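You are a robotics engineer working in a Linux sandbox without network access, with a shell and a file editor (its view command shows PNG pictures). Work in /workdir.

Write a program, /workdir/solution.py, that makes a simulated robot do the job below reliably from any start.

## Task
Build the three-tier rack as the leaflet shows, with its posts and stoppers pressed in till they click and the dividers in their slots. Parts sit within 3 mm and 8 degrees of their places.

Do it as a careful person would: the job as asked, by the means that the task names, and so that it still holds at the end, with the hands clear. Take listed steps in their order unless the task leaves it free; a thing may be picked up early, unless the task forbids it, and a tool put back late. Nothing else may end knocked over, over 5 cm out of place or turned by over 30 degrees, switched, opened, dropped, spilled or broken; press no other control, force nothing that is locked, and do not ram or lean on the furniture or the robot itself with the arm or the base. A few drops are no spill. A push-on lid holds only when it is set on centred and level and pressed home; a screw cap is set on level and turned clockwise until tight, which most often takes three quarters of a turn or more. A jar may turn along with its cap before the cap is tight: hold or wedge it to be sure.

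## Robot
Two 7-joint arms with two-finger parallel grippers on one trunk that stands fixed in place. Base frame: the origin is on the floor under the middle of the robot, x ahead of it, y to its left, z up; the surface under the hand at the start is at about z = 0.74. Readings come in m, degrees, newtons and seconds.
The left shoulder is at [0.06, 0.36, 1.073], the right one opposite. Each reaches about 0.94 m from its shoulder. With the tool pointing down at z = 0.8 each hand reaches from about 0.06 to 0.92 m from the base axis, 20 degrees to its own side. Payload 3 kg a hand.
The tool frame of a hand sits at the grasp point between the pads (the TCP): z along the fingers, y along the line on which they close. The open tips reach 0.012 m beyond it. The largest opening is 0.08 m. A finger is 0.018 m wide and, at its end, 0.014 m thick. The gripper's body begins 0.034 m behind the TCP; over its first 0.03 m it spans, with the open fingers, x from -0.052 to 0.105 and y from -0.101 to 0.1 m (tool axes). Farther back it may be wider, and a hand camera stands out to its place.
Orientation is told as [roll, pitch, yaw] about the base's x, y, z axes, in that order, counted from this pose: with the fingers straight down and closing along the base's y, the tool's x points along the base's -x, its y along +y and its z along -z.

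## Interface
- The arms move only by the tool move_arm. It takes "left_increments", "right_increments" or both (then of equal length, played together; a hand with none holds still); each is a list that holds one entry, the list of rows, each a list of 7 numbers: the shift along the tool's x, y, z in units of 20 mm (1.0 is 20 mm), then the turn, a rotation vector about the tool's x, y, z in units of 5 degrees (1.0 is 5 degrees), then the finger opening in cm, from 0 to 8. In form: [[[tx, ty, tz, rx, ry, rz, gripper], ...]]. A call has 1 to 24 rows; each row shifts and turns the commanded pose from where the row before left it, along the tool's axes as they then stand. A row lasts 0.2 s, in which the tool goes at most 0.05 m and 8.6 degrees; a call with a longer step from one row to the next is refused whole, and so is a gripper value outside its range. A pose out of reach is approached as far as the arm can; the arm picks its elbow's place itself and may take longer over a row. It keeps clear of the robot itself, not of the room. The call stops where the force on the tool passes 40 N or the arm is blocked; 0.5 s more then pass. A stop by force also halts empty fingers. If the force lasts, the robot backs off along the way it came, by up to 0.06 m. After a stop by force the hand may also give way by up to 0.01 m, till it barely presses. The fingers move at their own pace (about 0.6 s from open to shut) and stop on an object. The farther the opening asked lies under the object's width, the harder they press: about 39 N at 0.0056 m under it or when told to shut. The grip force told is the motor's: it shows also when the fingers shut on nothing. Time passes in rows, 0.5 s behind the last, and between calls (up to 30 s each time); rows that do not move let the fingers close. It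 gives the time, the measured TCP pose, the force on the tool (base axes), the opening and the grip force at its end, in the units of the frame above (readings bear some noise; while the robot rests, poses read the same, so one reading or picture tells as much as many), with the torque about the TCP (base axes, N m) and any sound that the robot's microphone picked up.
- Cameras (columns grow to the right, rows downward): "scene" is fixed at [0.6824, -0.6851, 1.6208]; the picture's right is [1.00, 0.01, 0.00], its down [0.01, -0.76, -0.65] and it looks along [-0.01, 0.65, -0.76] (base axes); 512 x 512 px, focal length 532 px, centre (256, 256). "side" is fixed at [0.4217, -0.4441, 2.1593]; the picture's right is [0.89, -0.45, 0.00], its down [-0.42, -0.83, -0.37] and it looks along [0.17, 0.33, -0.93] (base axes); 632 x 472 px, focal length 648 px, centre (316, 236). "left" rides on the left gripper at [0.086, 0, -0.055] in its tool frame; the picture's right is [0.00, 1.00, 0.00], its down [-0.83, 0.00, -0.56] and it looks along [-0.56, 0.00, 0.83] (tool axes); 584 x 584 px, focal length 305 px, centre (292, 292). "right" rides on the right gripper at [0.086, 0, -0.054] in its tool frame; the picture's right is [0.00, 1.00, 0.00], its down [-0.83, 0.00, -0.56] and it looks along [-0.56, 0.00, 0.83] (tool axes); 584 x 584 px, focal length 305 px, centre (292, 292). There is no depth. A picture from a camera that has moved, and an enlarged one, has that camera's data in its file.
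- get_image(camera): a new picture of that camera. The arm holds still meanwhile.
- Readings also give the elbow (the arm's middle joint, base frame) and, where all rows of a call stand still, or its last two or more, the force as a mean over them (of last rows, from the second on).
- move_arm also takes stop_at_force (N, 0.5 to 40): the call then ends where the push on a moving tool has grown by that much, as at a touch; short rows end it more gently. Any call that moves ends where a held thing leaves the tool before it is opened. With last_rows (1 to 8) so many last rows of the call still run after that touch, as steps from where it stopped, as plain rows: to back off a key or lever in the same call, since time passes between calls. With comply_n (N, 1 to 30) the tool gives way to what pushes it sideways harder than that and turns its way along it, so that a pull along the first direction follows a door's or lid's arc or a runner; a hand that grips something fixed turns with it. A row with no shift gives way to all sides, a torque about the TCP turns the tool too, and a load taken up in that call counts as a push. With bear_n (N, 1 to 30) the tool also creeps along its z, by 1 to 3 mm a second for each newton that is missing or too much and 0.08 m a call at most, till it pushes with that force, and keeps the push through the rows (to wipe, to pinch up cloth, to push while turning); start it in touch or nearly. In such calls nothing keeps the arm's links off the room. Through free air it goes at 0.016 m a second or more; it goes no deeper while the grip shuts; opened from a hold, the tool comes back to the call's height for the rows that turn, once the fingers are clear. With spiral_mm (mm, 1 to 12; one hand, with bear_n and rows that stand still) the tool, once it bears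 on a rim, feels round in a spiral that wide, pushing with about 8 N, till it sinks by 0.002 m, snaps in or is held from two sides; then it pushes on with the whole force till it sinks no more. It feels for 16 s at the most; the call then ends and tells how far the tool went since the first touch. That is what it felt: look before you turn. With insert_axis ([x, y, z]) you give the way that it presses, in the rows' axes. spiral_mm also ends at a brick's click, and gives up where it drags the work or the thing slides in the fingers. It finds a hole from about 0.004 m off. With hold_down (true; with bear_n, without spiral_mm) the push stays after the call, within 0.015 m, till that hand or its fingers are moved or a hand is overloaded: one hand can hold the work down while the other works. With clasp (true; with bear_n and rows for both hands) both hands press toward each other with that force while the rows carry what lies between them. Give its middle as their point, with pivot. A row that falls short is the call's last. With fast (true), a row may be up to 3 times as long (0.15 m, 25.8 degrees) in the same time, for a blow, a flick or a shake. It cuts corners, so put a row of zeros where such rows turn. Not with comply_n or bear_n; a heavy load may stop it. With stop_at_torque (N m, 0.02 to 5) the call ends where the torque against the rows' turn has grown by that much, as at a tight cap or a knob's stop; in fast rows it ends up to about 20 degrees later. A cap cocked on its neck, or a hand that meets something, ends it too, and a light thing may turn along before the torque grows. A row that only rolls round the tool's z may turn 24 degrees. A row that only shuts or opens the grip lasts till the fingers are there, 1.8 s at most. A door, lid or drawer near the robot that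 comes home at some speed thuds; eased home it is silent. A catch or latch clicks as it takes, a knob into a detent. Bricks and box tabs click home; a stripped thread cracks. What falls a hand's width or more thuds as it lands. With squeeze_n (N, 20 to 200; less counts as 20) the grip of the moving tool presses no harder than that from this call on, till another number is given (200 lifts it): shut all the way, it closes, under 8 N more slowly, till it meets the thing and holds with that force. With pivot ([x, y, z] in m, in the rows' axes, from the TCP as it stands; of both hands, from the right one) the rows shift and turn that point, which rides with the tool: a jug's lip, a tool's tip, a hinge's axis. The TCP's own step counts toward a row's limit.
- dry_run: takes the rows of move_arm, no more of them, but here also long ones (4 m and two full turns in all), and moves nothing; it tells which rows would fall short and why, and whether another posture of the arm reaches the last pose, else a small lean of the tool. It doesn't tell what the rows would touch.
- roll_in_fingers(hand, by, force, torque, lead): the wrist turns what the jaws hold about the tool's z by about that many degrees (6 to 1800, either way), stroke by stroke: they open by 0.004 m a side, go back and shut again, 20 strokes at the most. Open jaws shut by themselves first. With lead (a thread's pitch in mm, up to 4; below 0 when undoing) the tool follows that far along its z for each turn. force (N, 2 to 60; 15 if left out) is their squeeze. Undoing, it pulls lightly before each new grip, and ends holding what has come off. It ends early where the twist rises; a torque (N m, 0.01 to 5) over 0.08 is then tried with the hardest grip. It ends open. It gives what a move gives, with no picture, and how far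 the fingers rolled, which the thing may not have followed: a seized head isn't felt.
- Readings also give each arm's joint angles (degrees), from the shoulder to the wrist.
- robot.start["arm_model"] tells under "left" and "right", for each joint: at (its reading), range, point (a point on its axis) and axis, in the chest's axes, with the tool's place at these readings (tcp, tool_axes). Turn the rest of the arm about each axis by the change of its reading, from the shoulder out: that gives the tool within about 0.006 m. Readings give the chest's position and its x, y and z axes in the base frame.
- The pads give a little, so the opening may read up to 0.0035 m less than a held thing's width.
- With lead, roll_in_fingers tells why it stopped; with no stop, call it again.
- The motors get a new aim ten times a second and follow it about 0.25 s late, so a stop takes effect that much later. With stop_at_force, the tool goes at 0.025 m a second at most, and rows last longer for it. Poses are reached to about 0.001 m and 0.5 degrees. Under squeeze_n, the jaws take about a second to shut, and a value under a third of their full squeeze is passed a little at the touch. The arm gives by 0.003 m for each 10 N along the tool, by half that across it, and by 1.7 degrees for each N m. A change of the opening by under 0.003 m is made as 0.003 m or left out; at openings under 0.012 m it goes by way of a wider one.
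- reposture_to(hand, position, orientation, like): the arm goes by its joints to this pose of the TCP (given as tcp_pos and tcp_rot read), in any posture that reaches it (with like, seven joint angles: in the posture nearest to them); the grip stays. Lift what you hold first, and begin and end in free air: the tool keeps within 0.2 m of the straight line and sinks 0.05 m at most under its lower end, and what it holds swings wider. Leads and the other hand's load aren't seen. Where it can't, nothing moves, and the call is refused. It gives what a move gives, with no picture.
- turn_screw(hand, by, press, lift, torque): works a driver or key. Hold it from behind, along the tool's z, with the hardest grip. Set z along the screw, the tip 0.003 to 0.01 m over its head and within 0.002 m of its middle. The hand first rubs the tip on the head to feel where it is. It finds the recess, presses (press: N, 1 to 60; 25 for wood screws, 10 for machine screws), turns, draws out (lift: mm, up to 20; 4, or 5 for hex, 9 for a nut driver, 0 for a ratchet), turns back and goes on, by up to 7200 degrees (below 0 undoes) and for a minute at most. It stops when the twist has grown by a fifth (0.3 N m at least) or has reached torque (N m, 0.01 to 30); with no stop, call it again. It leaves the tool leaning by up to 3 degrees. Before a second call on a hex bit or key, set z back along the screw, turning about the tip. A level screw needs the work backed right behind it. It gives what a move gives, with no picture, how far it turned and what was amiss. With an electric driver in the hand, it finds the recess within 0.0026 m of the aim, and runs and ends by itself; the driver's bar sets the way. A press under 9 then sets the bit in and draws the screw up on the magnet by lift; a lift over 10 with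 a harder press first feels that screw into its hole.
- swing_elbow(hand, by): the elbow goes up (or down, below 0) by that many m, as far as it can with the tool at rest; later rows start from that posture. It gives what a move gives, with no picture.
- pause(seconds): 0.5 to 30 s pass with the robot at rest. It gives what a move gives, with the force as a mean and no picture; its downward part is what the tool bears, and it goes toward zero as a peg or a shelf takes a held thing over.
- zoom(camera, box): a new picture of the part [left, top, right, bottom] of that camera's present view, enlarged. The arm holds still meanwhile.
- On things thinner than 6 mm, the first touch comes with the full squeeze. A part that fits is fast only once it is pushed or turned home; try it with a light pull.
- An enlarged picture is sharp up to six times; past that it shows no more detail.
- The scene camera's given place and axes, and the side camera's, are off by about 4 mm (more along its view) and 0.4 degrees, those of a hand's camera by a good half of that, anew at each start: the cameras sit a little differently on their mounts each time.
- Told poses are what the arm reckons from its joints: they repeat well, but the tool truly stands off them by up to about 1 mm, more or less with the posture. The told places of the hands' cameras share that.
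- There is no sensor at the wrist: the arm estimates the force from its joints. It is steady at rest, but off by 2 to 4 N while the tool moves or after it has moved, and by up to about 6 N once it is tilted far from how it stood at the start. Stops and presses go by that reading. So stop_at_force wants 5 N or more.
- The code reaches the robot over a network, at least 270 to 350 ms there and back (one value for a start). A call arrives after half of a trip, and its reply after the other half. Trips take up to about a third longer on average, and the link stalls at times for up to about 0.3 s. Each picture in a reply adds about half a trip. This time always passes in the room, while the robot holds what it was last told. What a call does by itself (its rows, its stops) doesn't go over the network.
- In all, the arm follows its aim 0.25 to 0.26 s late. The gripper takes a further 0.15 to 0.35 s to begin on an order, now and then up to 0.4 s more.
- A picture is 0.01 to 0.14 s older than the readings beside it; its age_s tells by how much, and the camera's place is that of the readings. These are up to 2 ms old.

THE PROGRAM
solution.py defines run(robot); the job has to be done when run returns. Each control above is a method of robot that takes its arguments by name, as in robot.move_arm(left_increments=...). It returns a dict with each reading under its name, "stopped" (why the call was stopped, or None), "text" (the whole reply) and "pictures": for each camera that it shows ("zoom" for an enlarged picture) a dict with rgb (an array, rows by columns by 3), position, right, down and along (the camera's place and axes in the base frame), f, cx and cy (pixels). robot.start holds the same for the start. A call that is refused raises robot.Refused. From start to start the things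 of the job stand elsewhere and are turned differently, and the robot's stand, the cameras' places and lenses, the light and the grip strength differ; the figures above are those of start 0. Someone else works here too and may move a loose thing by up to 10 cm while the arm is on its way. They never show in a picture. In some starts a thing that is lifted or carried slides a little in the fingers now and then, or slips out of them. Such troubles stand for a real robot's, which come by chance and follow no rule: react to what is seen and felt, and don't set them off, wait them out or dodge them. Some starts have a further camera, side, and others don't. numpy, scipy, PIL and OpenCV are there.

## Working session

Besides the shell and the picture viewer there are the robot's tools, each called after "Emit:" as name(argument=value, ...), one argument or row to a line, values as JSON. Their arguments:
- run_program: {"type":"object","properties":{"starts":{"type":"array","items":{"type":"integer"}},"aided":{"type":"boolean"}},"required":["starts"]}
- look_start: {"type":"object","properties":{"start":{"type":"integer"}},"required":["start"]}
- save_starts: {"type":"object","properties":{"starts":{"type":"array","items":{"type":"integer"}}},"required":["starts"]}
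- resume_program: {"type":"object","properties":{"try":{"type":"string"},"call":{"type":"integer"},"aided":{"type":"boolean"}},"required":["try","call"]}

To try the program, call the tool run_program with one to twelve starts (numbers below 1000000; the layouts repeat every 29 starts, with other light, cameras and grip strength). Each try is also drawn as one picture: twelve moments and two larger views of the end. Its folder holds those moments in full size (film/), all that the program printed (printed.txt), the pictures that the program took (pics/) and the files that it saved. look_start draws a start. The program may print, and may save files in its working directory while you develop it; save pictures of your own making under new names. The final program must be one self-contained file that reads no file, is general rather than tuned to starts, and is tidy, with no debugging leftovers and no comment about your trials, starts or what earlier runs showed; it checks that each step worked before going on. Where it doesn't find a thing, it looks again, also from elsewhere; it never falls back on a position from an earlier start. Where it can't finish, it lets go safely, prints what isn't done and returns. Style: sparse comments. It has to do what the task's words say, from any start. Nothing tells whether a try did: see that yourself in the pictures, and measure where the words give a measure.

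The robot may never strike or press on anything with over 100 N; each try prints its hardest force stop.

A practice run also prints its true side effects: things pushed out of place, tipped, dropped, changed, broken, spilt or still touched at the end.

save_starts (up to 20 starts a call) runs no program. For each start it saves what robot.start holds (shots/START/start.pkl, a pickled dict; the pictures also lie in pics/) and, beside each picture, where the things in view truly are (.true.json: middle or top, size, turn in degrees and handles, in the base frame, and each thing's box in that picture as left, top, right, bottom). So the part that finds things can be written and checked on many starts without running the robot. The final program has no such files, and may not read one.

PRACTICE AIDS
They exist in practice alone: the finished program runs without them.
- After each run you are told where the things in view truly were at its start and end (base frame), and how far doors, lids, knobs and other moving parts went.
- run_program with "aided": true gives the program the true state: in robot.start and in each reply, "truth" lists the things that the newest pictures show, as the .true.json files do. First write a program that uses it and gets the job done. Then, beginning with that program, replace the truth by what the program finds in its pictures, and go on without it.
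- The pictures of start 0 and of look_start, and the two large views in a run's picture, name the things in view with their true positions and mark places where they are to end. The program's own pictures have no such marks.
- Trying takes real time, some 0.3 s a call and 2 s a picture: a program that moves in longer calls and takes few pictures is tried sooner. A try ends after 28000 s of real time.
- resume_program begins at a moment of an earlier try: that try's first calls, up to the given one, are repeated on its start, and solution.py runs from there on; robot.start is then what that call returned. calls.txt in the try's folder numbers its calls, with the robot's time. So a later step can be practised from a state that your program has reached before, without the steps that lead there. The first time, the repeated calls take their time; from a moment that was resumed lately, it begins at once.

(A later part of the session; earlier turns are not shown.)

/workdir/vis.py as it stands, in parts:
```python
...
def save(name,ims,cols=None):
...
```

```bash
cd /workdir; sed -n '/SPOIL/,$p' runs/018_start98/log.txt | cut -c1-250 | grep -v ' elbow ' | head -50
```

```text
SPOIL pink tray
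      t471 l (0.7910 0.0816 0.9160 -0.7 -0.0 -12.2) err [5.9, 56.5, -0.2] [0.4, -0.0, -0.2] F [2.4, 0.6, 0.1] w 0.0 q [28, 46, -9, 76, 3, 47, 20]   stops so far: 1, the hardest at 40 N
TROUBLE the pink tray slipped out 
      t472 l (0.7911 0.0816 0.9160 -1.2 0.0 -12.2) err [0.1, 0.0, 0.0] [-0.5, 0.0, -0.0] F [2.5, 0.5, 0.2] w 0.0221 q [28, 46, -9, 76, 3, 47, 19]   stops so far: 1, the hardest at 40 N
      t474 l (0.7919 0.0819 0.9560 -1.2 0.0 -12.2) err [0.9, 0.3, -0.0] [-0.3, 0.0, -0.0] F [1.4, 1.8, -1.6] w 0.0221 q [28, 44, -9, 74, 3, 51, 19]   stops so far: 1, the hardest at 40 N
search [ 0.79   -0.0099] {'tray': 1, 'post': 0, 'divider': 0, 'stopper': 0}
      t479 l (0.5998 0.5700 1.1105 -0.2 -0.2 0.2) err [-0.2, 0.0, 0.5] [-0.2, -0.2, 0.2] F [1.0, 1.8, -1.7] w 0.0221 q [1, 4, -23, 108, 2, 69, -23]   stops so far: 1, the hardest at 40 N
      t485 r (0.7249 -0.0094 0.9396 0.2 -0.1 -14.9) err [0.0, 0.4, -0.4] [0.2, -0.1, 0.1] F [-0.1, -0.2, 0.0] w 0.0799 q [26, 38, 4, 87, -14, 43, 38]   stops so far: 1, the hardest at 40 N
      t490 r (0.7533 -0.0420 0.9488 90.0 -0.3 -0.1) err [-0.3, -0.3, 0.4] [-0.0, -0.3, -0.1] F [1.3, -0.5, 1.7] w 0.0799 q [11, 49, 22, 65, -18, 68, -58]   stops so far: 1, the hardest at 40 N
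      t496 r (0.7218 0.0024 0.9398 169.9 0.2 24.9) err [-0.5, 0.4, -0.2] [-0.1, 0.2, -0.1] F [-0.7, -0.5, -0.1] w 0.0799 q [27, 36, 4, 91, -31, 37, -118]   stops so far: 1, the hardest at 40 N
   stray tray 48363 [0.8015 0.0804 0.8125] [188.0, 292.0, 164.0] 0.09 [0.7962 0.0827 0.8238] lean 35
   picture v020_search
search [0.7962 0.0827] {'tray': 1, 'post': 0, 'divider': 0, 'stopper': 0}
      t506 r (0.6148 -0.5023 1.0892 20.5 -0.1 1.5) err [0.1, -1.1, -0.3] [0.1, -0.1, -0.1] F [2.6, -0.6, 0.2] w 0.0799 q [2, 4, -16, 110, 0, 67, -35]   stops so far: 1, the hardest at 40 N
      t507 r (0.6002 -0.5706 1.1093 -0.2 0.1 0.2) err [0.2, -0.6, -0.7] [-0.2, 0.1, 0.2] F [0.0, -0.3, -0.2] w 0.0799 q [-2, 4, -20, 108, 2, 68, -22]   stops so far: 1, the hardest at 40 N
      t513 l (0.7319 0.0810 0.9393 0.1 0.1 -15.0) err [-0.1, -0.4, -0.7] [0.1, 0.1, -0.0] F [1.4, 1.3, -0.6] w 0.0799 q [21, 33, 3, 95, -12, 38, 32]   stops so far: 1, the hardest at 40 N
      t518 l (0.7808 0.1022 0.9434 -90.1 0.2 -0.2) err [0.1, 0.0, 0.5] [-0.1, 0.2, -0.2] F [0.1, 1.1, 0.1] w 0.0799 q [7, 50, 21, 64, -17, 68, -63]   stops so far: 1, the hardest at 40 N
      t524 l (0.7278 0.0719 0.9407 -170.1 -0.1 24.9) err [-0.3, -0.1, 0.7] [-0.1, -0.1, -0.1] F [1.3, 2.2, -0.7] w 0.0799 q [20, 32, 6, 100, -32, 32, -121]   stops so far: 1, the hardest at 40 N
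   stray tray 52936 [0.8017 0.0676 0.8125] [196.0, 292.0, 164.0] 0.05 [0.8065 0.0865 0.8223] lean 49
   picture v021_search
search [0.6938 0.1854] {'tray': 1, 'post': 0, 'divider': 0, 'stopper': 0}
      t536 l (0.6436 0.1677 1.0127 -24.8 0.0 -3.8) err [-0.5, 0.1, -0.6] [0.2, 0.0, 0.0] F [2.2, 1.5, -0.5] w 0.0799 q [24, 13, -6, 112, 2, 52, -8]   stops so far: 1, the hardest at 40 N
      t538 l (0.6295 0.1838 1.0253 0.1 0.0 -15.1) err [-0.1, -0.3, -0.7] [0.1, 0.0, -0.1] F [2.7, 1.3, -0.7] w 0.0799 q [27, 5, -9, 124, -6, 37, 23]   stops so far: 1, the hardest at 40 N
      t543 l (0.6931 0.2002 1.0357 -90.1 0.0 0.1) err [0.6, 0.4, -0.6] [-0.1, 0.0, 0.1] F [0.8, 1.3, 0.6] w 0.0799 q [15, 20, 0, 97, 0, 63, -76]   stops so far: 1, the hardest at 40 N
      t548 l (0.6250 0.1739 1.0246 -169.8 0.0 25.2) err [-0.7, -0.8, 0.4] [0.2, 0.0, 0.2] F [1.8, 2.0, 0.0] w 0.0799 q [13, 3, 6, 129, -27, 28, -129]   stops so far: 1, the hardest at 40 N
   stray tray 48842 [0.8014 0.059  0.8144] [192.0, 220.0, 164.0] 0.17 [0.7974 0.0637 0.8295] lean 16
   picture v022_search
search [ 0.6817 -0.3145] {'tray': 1, 'post': 0, 'divider': 0, 'stopper': 0}
      t558 r (0.6162 -0.3141 0.9491 -0.1 -0.1 -14.8) err [-0.4, 0.3, 0.0] [-0.1, -0.1, 0.2] F [0.7, 0.6, 0.6] w 0.0799 q [1, 7, 4, 135, -4, 24, 8]   stops so far: 1, the hardest at 40 N
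      t563 r (0.6816 -0.3294 0.9592 90.1 0.1 -0.2) err [-0.1, 0.2, -0.4] [0.1, 0.1, -0.2] F [1.0, -0.6, 1.7] w 0.0799 q [-10, 20, 13, 109, -6, 51, -84]   stops so far: 1, the hardest at 40 N
      t568 r (0.6142 -0.3027 0.9484 169.9 0.2 22.6) err [0.2, -0.1, 0.6] [-0.1, 0.2, 0.1] F [-1.2, -0.4, -0.7] w 0.0799 q [-14, 6, 18, 138, -29, 15, -140]   stops so far: 1, the hardest at 40 N
   stray tray 46504 [0.7983 0.0632 0.8152] [192.0, 232.0, 164.0] 0.06 [0.8018 0.0632 0.8287] lean 2
   picture v023_search
search [0.8737 0.1811] {'tray': 1, 'post': 0, 'divider': 0, 'stopper': 0}
      t584 l (0.7827 0.1787 0.9518 -25.1 0.0 -3.7) err [0.2, -0.3, -0.6] [-0.1, 0.0, 0.1] F [-0.2, 0.2, 0.8] w 0.0799 q [23, 41, -12, 78, 10, 59, -16]   stops so far: 1, the hardest at 40 N
      t586 l (0.8096 0.1794 0.9390 -0.2 -0.1 -14.9) err [0.0, -0.4, -1.0] [-0.2, -0.1, 0.1] F [1.4, 1.0, -0.6] w 0.0799 q [29, 42, -20, 83, 13, 43, 7]   stops so far: 1, the hardest at 40 N
      t592 l (0.8086 0.2082 0.9433 -89.9 0.0 0.0) err [-0.1, -0.2, 0.4] [0.1, 0.0, 0.0] F [0.4, 0.7, 0.1] w 0.0799 q [1, 49, 17, 65, -14, 68, -73]   stops so far: 1, the hardest at 40 N
      t599 l (0.8058 0.1703 0.9405 -170.0 0.1 25.1) err [0.1, -0.1, 0.5] [-0.0, 0.1, 0.1] F [0.8, 3.5, -1.3] w 0.0799 q [10, 38, 6, 90, -26, 32, -136]   stops so far: 1, the hardest at 40 N
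   stray tray 45719 [0.7961 0.0614 0.8159] [184.0, 220.0, 164.0] 0.16 [0.7965 0.0661 0.8242] lean 15
   picture v024_search
search [ 0.8617 -0.3188] {'tray': 1, 'post': 0, 'divider': 0, 'stopper': 0}
      t613 r (0.7748 -0.3167 0.9416 19.9 0.3 -5.5) err [-0.0, 0.1, 0.7] [-0.3, 0.3, 0.1] F [0.3, 0.5, 0.7] w 0.0799 q [15, 35, -15, 90, 13, 52, -24]   stops so far: 1, the hardest at 40 N
      t615 r (0.7964 -0.3185 0.9409 -0.0 -0.1 -14.9) err [-0.1, 0.2, 0.9] [-0.0, -0.1, 0.1] F [-0.9, -0.7, 0.7] w 0.0799 q [20, 36, -19, 93, 15, 38, -6]   stops so far: 1, the hardest at 40 N
      t621 r (0.8261 -0.3357 0.9482 90.0 -0.1 0.1) err [-0.5, -0.6, 0.1] [0.0, -0.1, 0.1] F [-0.2, 1.1, 1.2] w 0.0799 q [-8, 49, 15, 63, -12, 69, -83]   stops so far: 1, the hardest at 40 N
      t628 r (0.7937 -0.3060 0.9401 170.0 0.1 25.1) err [-0.3, 0.9, 0.1] [-0.0, 0.1, 0.1] F [-0.9, -1.3, 0.0] w 0.0799 q [-4, 32, 9, 101, -25, 24, -146]   stops so far: 1, the hardest at 40 N
   stray tray 44473 [0.7941 0.0632 0.8161] [184.0, 220.0, 164.0] 0.17 [0.7962 0.0664 0.8237] lean 16
   picture v025_search
STEP tray lavender [ 0.7834 -0.0664  0.8542]
search [0.6938 0.1854] {'tray': 1, 'post': 0, 'divider': 0, 'stopper': 0}
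      t642 l (0.6555 0.1820 1.0140 -24.7 -0.2 -3.7) err [-0.1, -0.1, 0.7] [0.3, -0.2, 0.1] F [2.3, 1.1, -1.2] w 0.0799 q [23, 14, -7, 110, 3, 53, -10]   stops so far: 1, the hardest at 40 N
```

```bash
cd /workdir; grep -n -m1 -B6 'stops so far' runs/018_start98/log.txt | cut -c1-420;  grep -v '^      t' runs/018_start95/log.txt | sed -n '/SPOIL white stopper/,$p' | cut -c1-230 | grep -v 'picture\|confirm' | head -24; python3 -c "
from PIL import Image
import glob
a=Image.open('runs/018_start98/v021_search.jpg'); b=Image.open(sorted(glob.glob('runs/018_start95/v*_search.jpg'))[0]); c=Image.open(sorted(glob.glob('runs/018_start95/v*_search.jpg'))[-1])
im=Image.new('RGB',(1752,584*3)); im.paste(a,(0,0)); im.paste(b,(0,584)); im.paste(c,(0,1168)); im.resize((1314,1314)).save('/tmp/a.jpg')"
```

```text
201-   picture v015_at_post
202-   grip (0.6875 0.1341 0.8203 45.0 0.0 -12.0) 0.032 cost 0.88
203-      t366 r (0.6871 0.1346 0.8625 45.1 0.1 -11.9) err [-0.0, -0.0, 0.0] [0.1, -0.0, 0.1] F [0.6, -0.6, 1.1] w 0.0322 q [38, 54, 0, 69, 2, 45, -9]   
204-      t367 r (0.6871 0.1346 0.8625 45.1 0.1 -11.9) err [-0.4, 0.5, 0.2] [0.1, 0.1, 0.1] F [0.7, -0.5, 1.1] w 0.0322 q [38, 54, 0, 69, 2, 45, -9]   
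205-      t368 r (0.6878 0.1344 0.8528 45.1 0.1 -11.8) err [0.3, 0.3, -0.5] [0.1, 0.1, 0.2] F [0.1, -1.4, 2.1] w 0.0322 q [38, 55, 0, 69, 2, 44, -9]   
206-      t370 r (0.6874 0.1343 0.8207 45.1 0.0 -11.9) err [-0.1, 0.2, 0.4] [0.1, 0.0, 0.1] F [1.4, 0.6, 1.1] w 0.0322 q [38, 59, 0, 68, 2, 42, -9] {'stop_at_force': 10}  
207:      t372 r (0.6883 0.1345 0.8214 45.1 -0.3 -12.2) err [0.8, 0.3, 1.0] [0.1, -0.3, -0.2] F [-0.7, -0.4, -0.4] w 0.018 q [38, 58, 0, 68, 2, 41, -8]  stopped in row 1 (right hand): the force on the tool passed its limit at 40 N (the readings are from after the stops so far: 1, the hardest at 40 N
SPOIL white stopper
TROUBLE the white stopper slipped out 
search [0.6936 0.0021] {'tray': 0, 'post': 0, 'divider': 0, 'stopper': 1}
   stray stopper 703 [ 0.7762 -0.1773  1.0322] [76.0, 92.0, 68.0] 0.17 [ 0.771  -0.1605  1.0375] lean 112
   stray stopper 259 [ 0.6657 -0.0464  0.9818] [44.0, 24.0, 44.0] 0.77 [ 0.6617 -0.0505  0.9739] lean 89
   stray stopper 134 [ 0.759  -0.0189  1.0202] [12.0, 128.0, 36.0] 0.15 [ 0.7672 -0.0154  1.029 ] lean 62
   stray stopper 67 [ 0.7533 -0.1143  1.0465] [60.0, 56.0, 40.0] 0.47 [ 0.7669 -0.1232  1.0213] lean 30
   stray stopper 47 [0.6951 0.0641 0.9853] [100.0, 4.0, 16.0] 0.11 [0.6988 0.0504 0.9718] lean 48
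   found white stopper [ 0.6617 -0.0505  0.9739] lean 89
STEP stopper teal [0.7731 0.0656 0.9853]
work free white stopper 105 [(-4.4, [-75.0, 129.9]), (-4.2, [-77.8, 77.8]), (-3.9, [38.8, -144.9]), (-3.6, [-0.0, -150.0]), (-3.4, [75.0, -129.9]), (-2.4, [-106.1, -106.1]), (-2.4, [-110.0, 0.0]), (-2.4, [-106.3, -28.5])]
work free white stopper 105 [(-4.4, [-75.0, 129.9]), (-4.2, [-77.8, 77.8]), (-3.9, [38.8, -144.9]), (-3.6, [-0.0, -150.0]), (-3.4, [75.0, -129.9]), (-2.4, [-106.1, -106.1]), (-2.4, [-110.0, 0.0]), (-2.4, [-106.3, -28.5])]
work free white stopper 105 [(-4.4, [-75.0, 129.9]), (-4.2, [-77.8, 77.8]), (-3.9, [38.8, -144.9]), (-3.6, [-0.0, -150.0]), (-3.4, [75.0, -129.9]), (-2.4, [-106.1, -106.1]), (-2.4, [-110.0, 0.0]), (-2.4, [-106.3, -28.5])]
TROUBLE no stopper can be brought to its place 
STEP stopper teal [0.7731 0.0656 0.9853]
work free white stopper 105 [(-4.4, [-75.0, 129.9]), (-4.2, [-77.8, 77.8]), (-3.9, [38.8, -144.9]), (-3.6, [-0.0, -150.0]), (-3.4, [75.0, -129.9]), (-2.4, [-106.1, -106.1]), (-2.4, [-110.0, 0.0]), (-2.4, [-106.3, -28.5])]
work free white stopper 105 [(-4.4, [-75.0, 129.9]), (-4.2, [-77.8, 77.8]), (-3.9, [38.8, -144.9]), (-3.6, [-0.0, -150.0]), (-3.4, [75.0, -129.9]), (-2.4, [-106.1, -106.1]), (-2.4, [-110.0, 0.0]), (-2.4, [-106.3, -28.5])]
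work free white stopper 105 [(-4.4, [-75.0, 129.9]), (-4.2, [-77.8, 77.8]), (-3.9, [38.8, -144.9]), (-3.6, [-0.0, -150.0]), (-3.4, [75.0, -129.9]), (-2.4, [-106.1, -106.1]), (-2.4, [-110.0, 0.0]), (-2.4, [-106.3, -28.5])]
TROUBLE no stopper can be brought to its place 
STEP stopper teal [0.7738 0.0649 0.9849]
work free white stopper 105 [(-4.4, [-75.0, 129.9]), (-4.2, [-77.8, 77.8]), (-3.8, [38.8, -144.9]), (-3.5, [-0.0, -150.0]), (-3.3, [75.0, -129.9]), (-2.5, [-110.0, 0.0]), (-2.4, [-106.1, -106.1]), (-2.4, [-106.3, -28.5])]
work free white stopper 105 [(-4.4, [-75.0, 129.9]), (-4.2, [-77.8, 77.8]), (-3.8, [38.8, -144.9]), (-3.5, [-0.0, -150.0]), (-3.3, [75.0, -129.9]), (-2.5, [-110.0, 0.0]), (-2.4, [-106.1, -106.1]), (-2.4, [-106.3, -28.5])]
work free white stopper 105 [(-4.4, [-75.0, 129.9]), (-4.2, [-77.8, 77.8]), (-3.8, [38.8, -144.9]), (-3.5, [-0.0, -150.0]), (-3.3, [75.0, -129.9]), (-2.5, [-110.0, 0.0]), (-2.4, [-106.1, -106.1]), (-2.4, [-106.3, -28.5])]
TROUBLE no stopper can be brought to its place 
```

View /tmp/a.jpg

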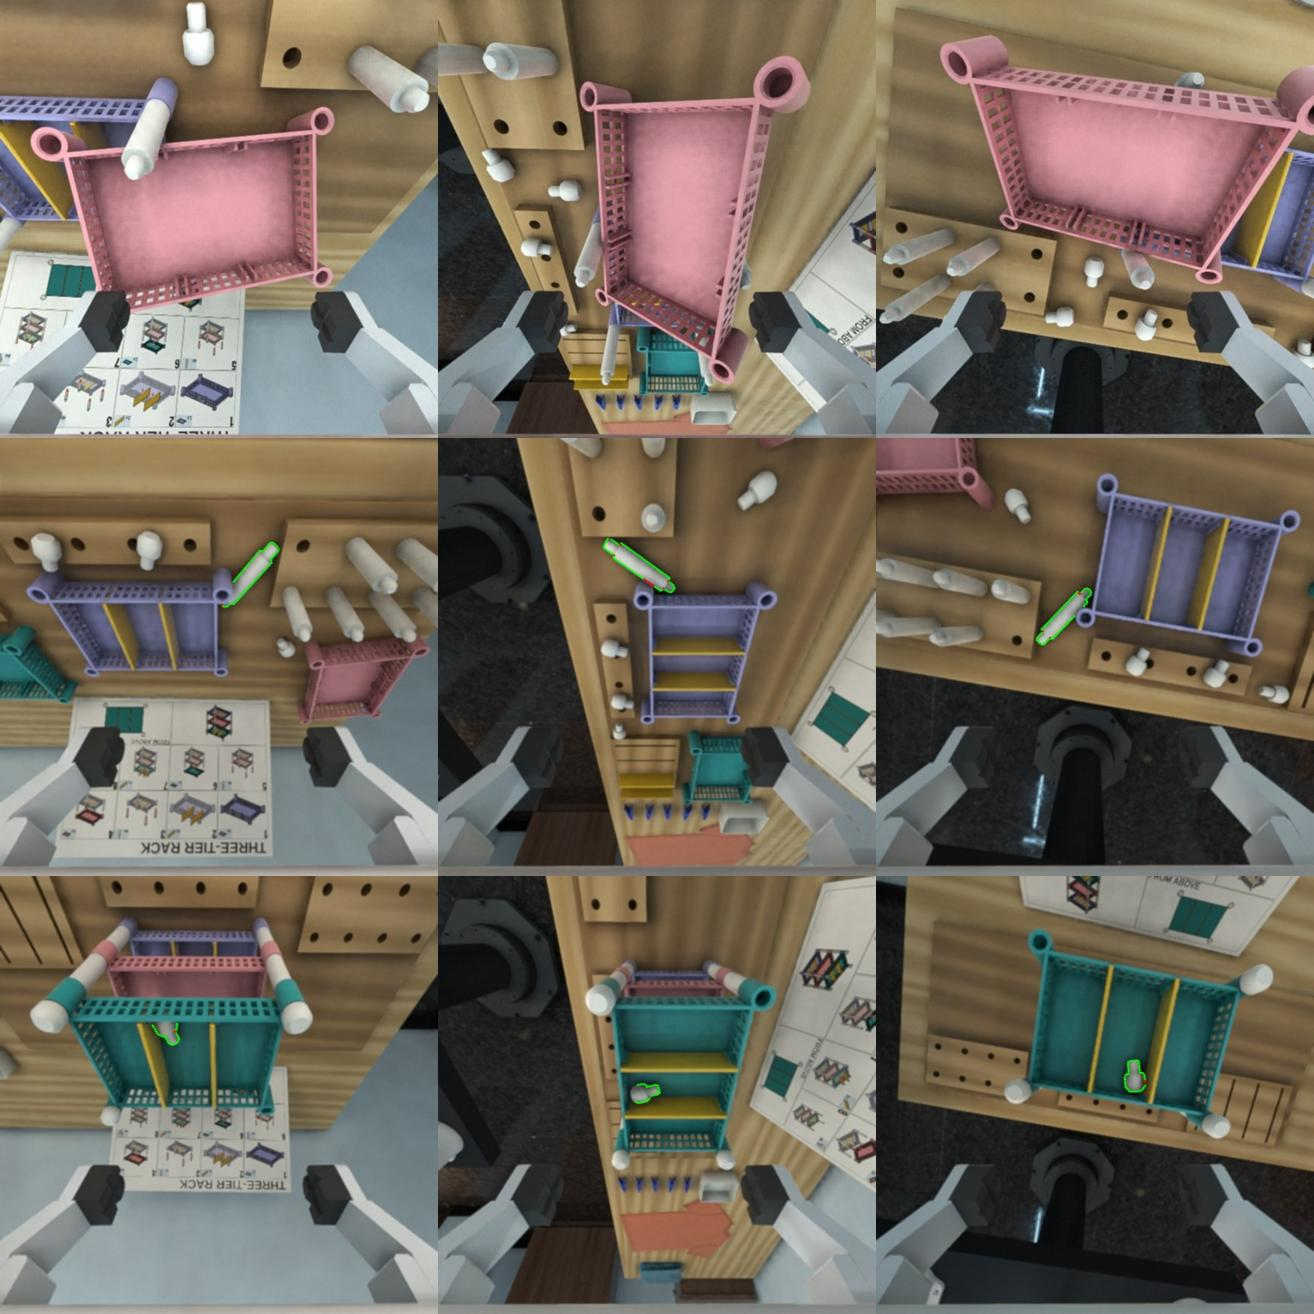

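```bash
cd /workdir; for s in 96 99 93; do echo == $s; grep -v '^      t' runs/018_start$s/log.txt | sed -n '/SPOIL/,$p' | cut -c1-170 | grep -v 'picture\|confirm.* 0\.[789]\|watch\|aim \|   grip\|STEP\|stray.* 0\.[0-3]' | head -34; done; for s in 97 98; do grep -v '^      t' runs/018_start$s/log.txt | grep -B12 -m1 'not where' | cut -c1-170 | grep -v 'stray.* 0\.[0-3]'; done
```

```text
== 96
SPOIL yellow divider
TROUBLE the yellow divider slipped out 
search [ 0.6816 -0.1096] {'tray': 0, 'post': 0, 'divider': 1, 'stopper': 0}
   stray divider 2450 [ 0.6461 -0.1307  0.7716] [120.0, 52.0, 76.0] 0.84 [ 0.6521 -0.129   0.7494] lean 85
   stray divider 35 [ 0.6323 -0.2745  0.7681] [108.0, 8.0, 12.0] 0.56 [ 0.6339 -0.2827  0.7617] lean 2
   found yellow divider [ 0.6521 -0.129   0.7494] lean 85
site 1.88 [] 1.91 [0.7461 0.0014]
work free yellow divider 38 [(3.8, [-70.0, 0.0]), (3.9, [-67.6, 18.1]), (5.2, [-75.0, -129.9]), (9.1, [-19.3, 5.2]), (9.1, [-17.3, 10.0]), (9.1, [-20.0, 0.0]), (9.1, [-14
work free yellow divider 38 [(3.8, [-70.0, 0.0]), (3.9, [-67.6, 18.1]), (5.2, [-75.0, -129.9]), (9.1, [-19.3, 5.2]), (9.1, [-17.3, 10.0]), (9.1, [-20.0, 0.0]), (9.1, [-14
work free yellow divider 38 [(3.8, [-70.0, 0.0]), (3.9, [-67.6, 18.1]), (5.2, [-75.0, -129.9]), (9.1, [-19.3, 5.2]), (9.1, [-17.3, 10.0]), (9.1, [-20.0, 0.0]), (9.1, [-14
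pick yellow divider at [ 0.6329 -0.2828  0.7687] right cost 1.78 (0.6329 -0.2828 0.7807 0.7 -0.0 22.0)
SPOIL yellow divider
TROUBLE the yellow divider slipped out 
search [ 0.6563 -0.239 ] {'tray': 0, 'post': 0, 'divider': 1, 'stopper': 0}
   stray divider 2270 [ 0.6302 -0.3011  0.7845] [120.0, 40.0, 72.0] 0.88 [ 0.6349 -0.301   0.7651] lean 89
   found yellow divider [ 0.6349 -0.301   0.7664] lean 90
site 1.88 [] 1.91 [0.7461 0.0014]
work free yellow divider 38 [(3.8, [-70.0, 0.0]), (3.9, [-67.6, 18.1]), (5.2, [-75.0, -129.9]), (9.1, [-19.3, 5.2]), (9.1, [-17.3, 10.0]), (9.1, [-20.0, 0.0]), (9.1, [-14
work free yellow divider 96 [(1.1, [0.0, 70.0]), (1.2, [-5.2, -19.3]), (1.2, [-0.0, -20.0]), (1.2, [-28.5, -106.3]), (1.2, [-55.0, -95.3]), (1.3, [-0.0, -110.0]), (1.3, [
   drag right (0.6349 -0.2947 0.7819 -90.0 0.0 12.0) [-5.2, -19.3, 0.0]
pick yellow divider at [ 0.6328 -0.3141  0.7644] right cost 2.09 (0.6728 -0.3136 0.7773 0.6 -0.0 0.0)
   handover 78 4.07 ('(0.5800 0.0000 1.0000 180.0 -45.0 0.0)', '(0.6197 0.0175 0.9995 0.0 -45.0 30.0)', [-16.0, 0.0, 27.7, 173.9, 0.0, 46.6])
TROUBLE the yellow divider slipped out 
search [ 0.6363 -0.0949] {'tray': 0, 'post': 0, 'divider': 1, 'stopper': 0}
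   stray divider 2204 [ 0.6917 -0.0348  0.7793] [72.0, 116.0, 72.0] 0.94 [ 0.6932 -0.0284  0.7774] lean 81
   stray divider 1316 [ 0.622  -0.0637  0.7676] [52.0, 92.0, 52.0] 0.86 [ 0.6219 -0.0748  0.7634] lean 112
   stray divider 105 [ 0.661  -0.1405  0.7775] [28.0, 20.0, 44.0] 0.60 [ 0.6678 -0.1473  0.7581] lean 90
   found yellow divider [ 0.6932 -0.0284  0.7774] lean 81
   confirm yellow divider 0.00 moved [0.0, 0.0, 0.0] lean 0 turn 0.0
   confirm yellow divider 0.63 moved [0.1, 0.5, 0.4] lean 85 turn 0.0
   confirm white stopper 0.00 moved [0.0, 0.0, 0.0] lean 90 turn 0.0
search [ 0.6333 -0.3347] {'tray': 0, 'post': 0, 'divider': 1, 'stopper': 1}
   stray divider 392 [ 0.6182 -0.1225  0.7761] [52.0, 92.0, 68.0] 0.41 [ 0.6193 -0.1141  0.783 ] lean 86
   stray divider 19 [ 0.6221 -0.2371  0.7683] [104.0, 4.0, 12.0] 0.85 [ 0.6321 -0.231   0.7687] lean 0
== 99
SPOIL yellow divider
TROUBLE the yellow divider slipped out 
search [ 0.6595 -0.1847] {'tray': 0, 'post': 0, 'divider': 1, 'stopper': 0}
   stray divider 794 [ 0.6498 -0.205   0.7836] [112.0, 60.0, 52.0] 0.89 [ 0.6496 -0.2051  0.7813] lean 1
   stray divider 20 [ 0.625  -0.3398  0.7664] [100.0, 4.0, 8.0] 0.92 [ 0.6269 -0.3465  0.7707] lean 4
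   found yellow divider [ 0.6496 -0.2051  0.7813] lean 1
pick yellow divider at [ 0.6496 -0.2051  0.7813] right cost 1.56 (0.6496 -0.2050 0.7933 25.8 -0.6 21.9)
SPOIL yellow divider
TROUBLE the yellow divider slipped out 
search [ 0.7303 -0.0421] {'tray': 0, 'post': 0, 'divider': 1, 'stopper': 0}
   stray divider 2191 [ 0.6725 -0.0541  0.7651] [52.0, 120.0, 52.0] 0.95 [ 0.675  -0.0525  0.7507] lean 89
   found yellow divider [ 0.675  -0.0525  0.7509] lean 90
work free yellow divider 31 [(1.0, [-14.1, -14.1]), (1.1, [-17.3, -10.0]), (1.1, [-19.3, -5.2]), (1.3, [-19.3, 5.2]), (1.3, [-17.3, 10.0]), (1.6, [-20.0, 0.0]), (2.3, [-1
   drag right (0.6750 -0.0525 0.7648 15.0 0.0 0.0) [-14.1, -14.1, 0.0]
pick yellow divider at [ 0.6602 -0.0669  0.7511] right cost 0.79 (0.6657 -0.1065 0.7618 97.8 0.0 0.0)
   handover 78 2.94 ('(0.5800 0.0000 1.0000 90.0 -45.0 0.0)', '(0.5963 0.0395 1.0007 -90.0 -45.0 -22.0)', [12.0, 0.0, 29.7, -176.7, -0.0, 34.3])
   pass 0.96 [0.4, 0.3, 0.5, -0.2, 0.1, 0.1]
   inspect [('yellow divider', 273, 0.95), ('lavender tray', 581, 0.87)] held [-0.4, 0.0, 0.3, 0.0, -0.3, 0.1] tier [-0.9, -0.3, -0.0, 0.0, -0.0, 0.1] drift [-0.5, -0.2, 
   down to 0.1 mm, aside [0.5, -0.3]
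   seated yellow divider 194 0.98 [0.3, -1.3, 0.1, -1.3, -0.1, -0.2]
pick white post at [0.5907 0.1986 0.7962] right cost 6.47 (0.5907 0.1986 0.8197 90.0 0.0 -30.0)
   inspect [('white post', 193, 0.82), ('lavender tray', 337, 0.98)] held [-2.3, -0.2, 0.5, -0.0, 0.0, -0.5] tier [-0.5, 0.1, -0.0, -0.0, -0.0, -0.3] drift [-0.4, 0.8, -0
   down to 1.4 mm, aside [1.4, 0.8]
   pressed to 0.1 mm, clicked True
pick white post at [0.646  0.3546 0.7962] left cost 5.54 (0.6460 0.3546 0.8197 -60.0 0.0 -12.0)
   inspect [('white post', 184, 0.96), ('lavender tray', 554, 0.94)] held [0.3, -0.1, -0.0, 0.1, 0.0, 1.2] tier [-0.9, -0.4, -0.0, -0.0, 0.0, 0.2] drift [-0.3, 0.4, -0.1,
   down to 1.4 mm, aside [1.2, -0.2]
   pressed to 0.1 mm, clicked True
pick white post at [0.591  0.3546 0.796 ] left cost 5.41 (0.5910 0.3546 0.8195 -75.0 0.0 -12.0)
   inspect [('white post', 182, 0.89), ('lavender tray', 359, 0.96)] held [0.0, -0.1, -0.3, 0.1, 0.5, -0.1] tier [1.3, 0.3, -0.0, -0.0, 0.0, -0.0] drift [0.5, -0.0, -1.2,
   down to 1.5 mm, aside [0.3, -0.5]
   pressed to 0.4 mm, clicked True
pick white post at [0.646  0.3026 0.7963] left cost 4.03 (0.6459 0.3026 0.8198 -60.0 0.0 0.0)
   inspect [('white post', 172, 0.96), ('lavender tray', 275, 0.96)] held [0.7, -0.0, 0.1, -0.2, 0.4, -1.5] tier [0.1, 0.0, 0.0, 0.0, 0.0, 0.2] drift [-0.0, -0.2, -0.8, 0
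== 93
SPOIL yellow divider
   grip (0.6506 -0.0577 0.7689 19.7 0.0 22.0) 0.044 cost 3.61
   aim (0.7866 -0.2140 0.7705 160.0 0.4 21.9) 4.6
   confirm white stopper 0.38 moved [12.8, -4.7, -0.5] lean 90 turn 18.9
   picture v008_at_stopper
search [ 0.7796 -0.2179] {'tray': 0, 'post': 0, 'divider': 0, 'stopper': 1}
   stray stopper 297 [ 0.793  -0.2185  0.7627] [24.0, 32.0, 36.0] 0.89 [ 0.7921 -0.2219  0.7605] lean 89
   picture v009_search
   found white stopper [ 0.7921 -0.2219  0.7605] lean 89
TROUBLE the white stopper is not where it was 
relay stopper 198 [1.7, 2.0, 2.5, 2.7, 2.7, 2.8, 3.2, 3.2] 4.3
pick white stopper at [0.6283 0.0565 0.7603] right cost 4.30 (0.6238 0.0629 0.7629 74.9 0.0 0.0)
   confirm white stopper 0.00 moved [0.0, 0.0, 0.0] lean 90 turn 0.0
   picture v003_at_stopper
search [0.6283 0.0565] {'tray': 0, 'post': 0, 'divider': 0, 'stopper': 1}
   stray stopper 53 [ 0.6289 -0.014   0.7776] [36.0, 16.0, 32.0] 0.88 [ 0.6243 -0.0058  0.7758] lean 90
   picture v004_search
   found white stopper [0.6122 0.0905 0.7599] lean 90
TROUBLE the white stopper is not where it was 
```

```bash
cd /workdir; grep -n -A12 -m1 'handover' runs/018_start96/log.txt | cut -c1-330; grep -n -B3 -A3 -m1 'handover' runs/018_start96/log.txt | head -3 | cut -c1-230;  ls runs/018_start96/v*; python3 -c "
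from PIL import Image
import glob
f=sorted(glob.glob('runs/018_start96/v*_search.jpg'))
im=Image.new('RGB',(1752,584*2)); im.paste(Image.open(f[-3]),(0,0)); im.paste(Image.open(f[-2]),(0,584)); im.resize((1314,876)).save('/tmp/a.jpg'); print(f)"
```

```text
116:   handover 78 4.07 ('(0.5800 0.0000 1.0000 180.0 -45.0 0.0)', '(0.6197 0.0175 0.9995 0.0 -45.0 30.0)', [-16.0, 0.0, 27.7, 173.9, 0.0, 46.6])
117-      t252 r (0.6022 -0.0731 0.9549 138.0 -34.5 -0.1) err [0.6, 0.1, 0.5] [-0.1, -0.0, -0.1] F [1.0, -1.8, -0.3] w 0.0426 q [-29, 24, 53, 133, -24, 2, -98]   
118-      t255 r (0.6020 -0.0736 0.9548 137.9 -34.4 0.0) err [0.2, -0.4, 0.2] [-0.2, 0.1, 0.0] F [2.2, 1.4, 0.0] w 0.0 q [1, 15, 31, 131, 43, 5, -151] elbow  heard: thud, thud
119-TROUBLE the yellow divider slipped out 
120-      t256 r (0.6020 -0.0736 0.9548 138.0 -34.4 0.1) err [0.2, -0.4, 0.2] [-0.1, 0.1, 0.2] F [2.2, 1.2, 0.0] w 0.0539 q [1, 15, 31, 131, 42, 5, -151]   
121-      t258 r (0.6013 -0.0733 0.9942 138.0 -34.3 0.1) err [-0.6, 0.0, -0.5] [-0.1, 0.1, 0.1] F [0.9, 1.1, -1.3] w 0.0539 q [3, 9, 28, 131, 38, 10, -145]   
122-search [ 0.6363 -0.0949] {'tray': 0, 'post': 0, 'divider': 1, 'stopper': 0}
123-      t264 r (0.5727 -0.0932 0.9435 8.4 -2.0 -10.7) err [-0.0, 0.3, 0.3] [0.3, 0.1, 0.0] F [-0.3, -0.6, 0.8] w 0.08 q [41, 11, -13, 128, -6, 32, 24]   
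124-      t266 r (0.5713 -0.0945 0.9406 0.2 0.0 -14.9) err [0.4, 0.3, 0.6] [0.2, 0.0, 0.1] F [0.2, -0.3, 1.7] w 0.08 q [43, 11, -15, 131, -10, 26, 37]   
125-      t267 r (0.5709 -0.0945 0.9410 0.2 -0.1 -14.9) err [-0.1, 0.2, 0.8] [0.1, -0.1, 0.1] F [-1.1, -1.2, -0.7] w 0.08 q [28, 10, 0, 130, -15, 27, 41] elbow  
126-      t272 r (0.6366 -0.1104 0.9447 90.3 0.1 -0.2) err [0.4, -0.2, 0.4] [0.3, 0.1, -0.2] F [-1.6, 1.4, 1.2] w 0.08 q [10, 22, 14, 108, -7, 50, -63]   
127-      t276 r (0.5686 -0.0826 0.9398 169.9 0.2 25.1) err [-0.1, 0.4, -0.2] [-0.1, 0.2, 0.1] F [-0.3, -1.2, 0.2] w 0.08 q [12, 11, 17, 130, -47, 26, -102]   
128-      t278 r (0.5684 -0.0828 0.9395 169.8 0.2 25.0) err [-0.2, 0.0, -0.4] [-0.2, 0.1, -0.0] F [-1.1, -0.7, 0.3] w 0.08 q [26, 11, 3, 131, -42, 24, -104] elbow  
113-      t237 r (0.6725 -0.3139 0.7751 0.5 0.2 0.1) err [-0.2, -0.2, 0.8] [-0.1, 0.1, -0.0] F [0.1, 0.5, 1.6] w 0.0539 q [7, 38, -3, 111, 4, 31, 1] {'stop_at_force': 6}  
114-      t243 r (0.6724 -0.3140 0.7753 0.6 0.2 0.1) err [-0.2, -0.3, 0.7] [0.0, 0.1, -0.0] F [-0.1, 0.7, 2.1] w 0.0426 q [7, 38, -3, 111, 4, 31, 1]   
115-      t244 r (0.6726 -0.3135 0.8047 0.5 0.2 0.1) err [0.1, 0.3, -0.1] [-0.1, 0.0, -0.0] F [-1.1, -1.7, -2.1] w 0.0426 q [7, 34, -3, 112, 4, 34, 1]   
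runs/018_start96/v001_at_divider.jpg
runs/018_start96/v002_search.jpg
runs/018_start96/v003_at_divider.jpg
runs/018_start96/v004_search.jpg
runs/018_start96/v005_at_divider.jpg
runs/018_start96/v006_search.jpg
runs/018_start96/v007_review.jpg
runs/018_start96/v008_search.jpg
runs/018_start96/v009_search.jpg
runs/018_start96/v010_at_divider.jpg
runs/018_start96/v011_pass.jpg
runs/018_start96/v012_search.jpg
runs/018_start96/v013_at_stopper.jpg
runs/018_start96/v014_at_stopper.jpg
runs/018_start96/v015_at_stopper.jpg
runs/018_start96/v016_at_stopper.jpg
runs/018_start96/v017_at_divider.jpg
['runs/018_start96/v002_search.jpg', 'runs/018_start96/v004_search.jpg', 'runs/018_start96/v006_search.jpg', 'runs/018_start96/v008_search.jpg', 'runs/018_start96/v009_search.jpg', 'runs/018_start96/v012_search.jpg']
```

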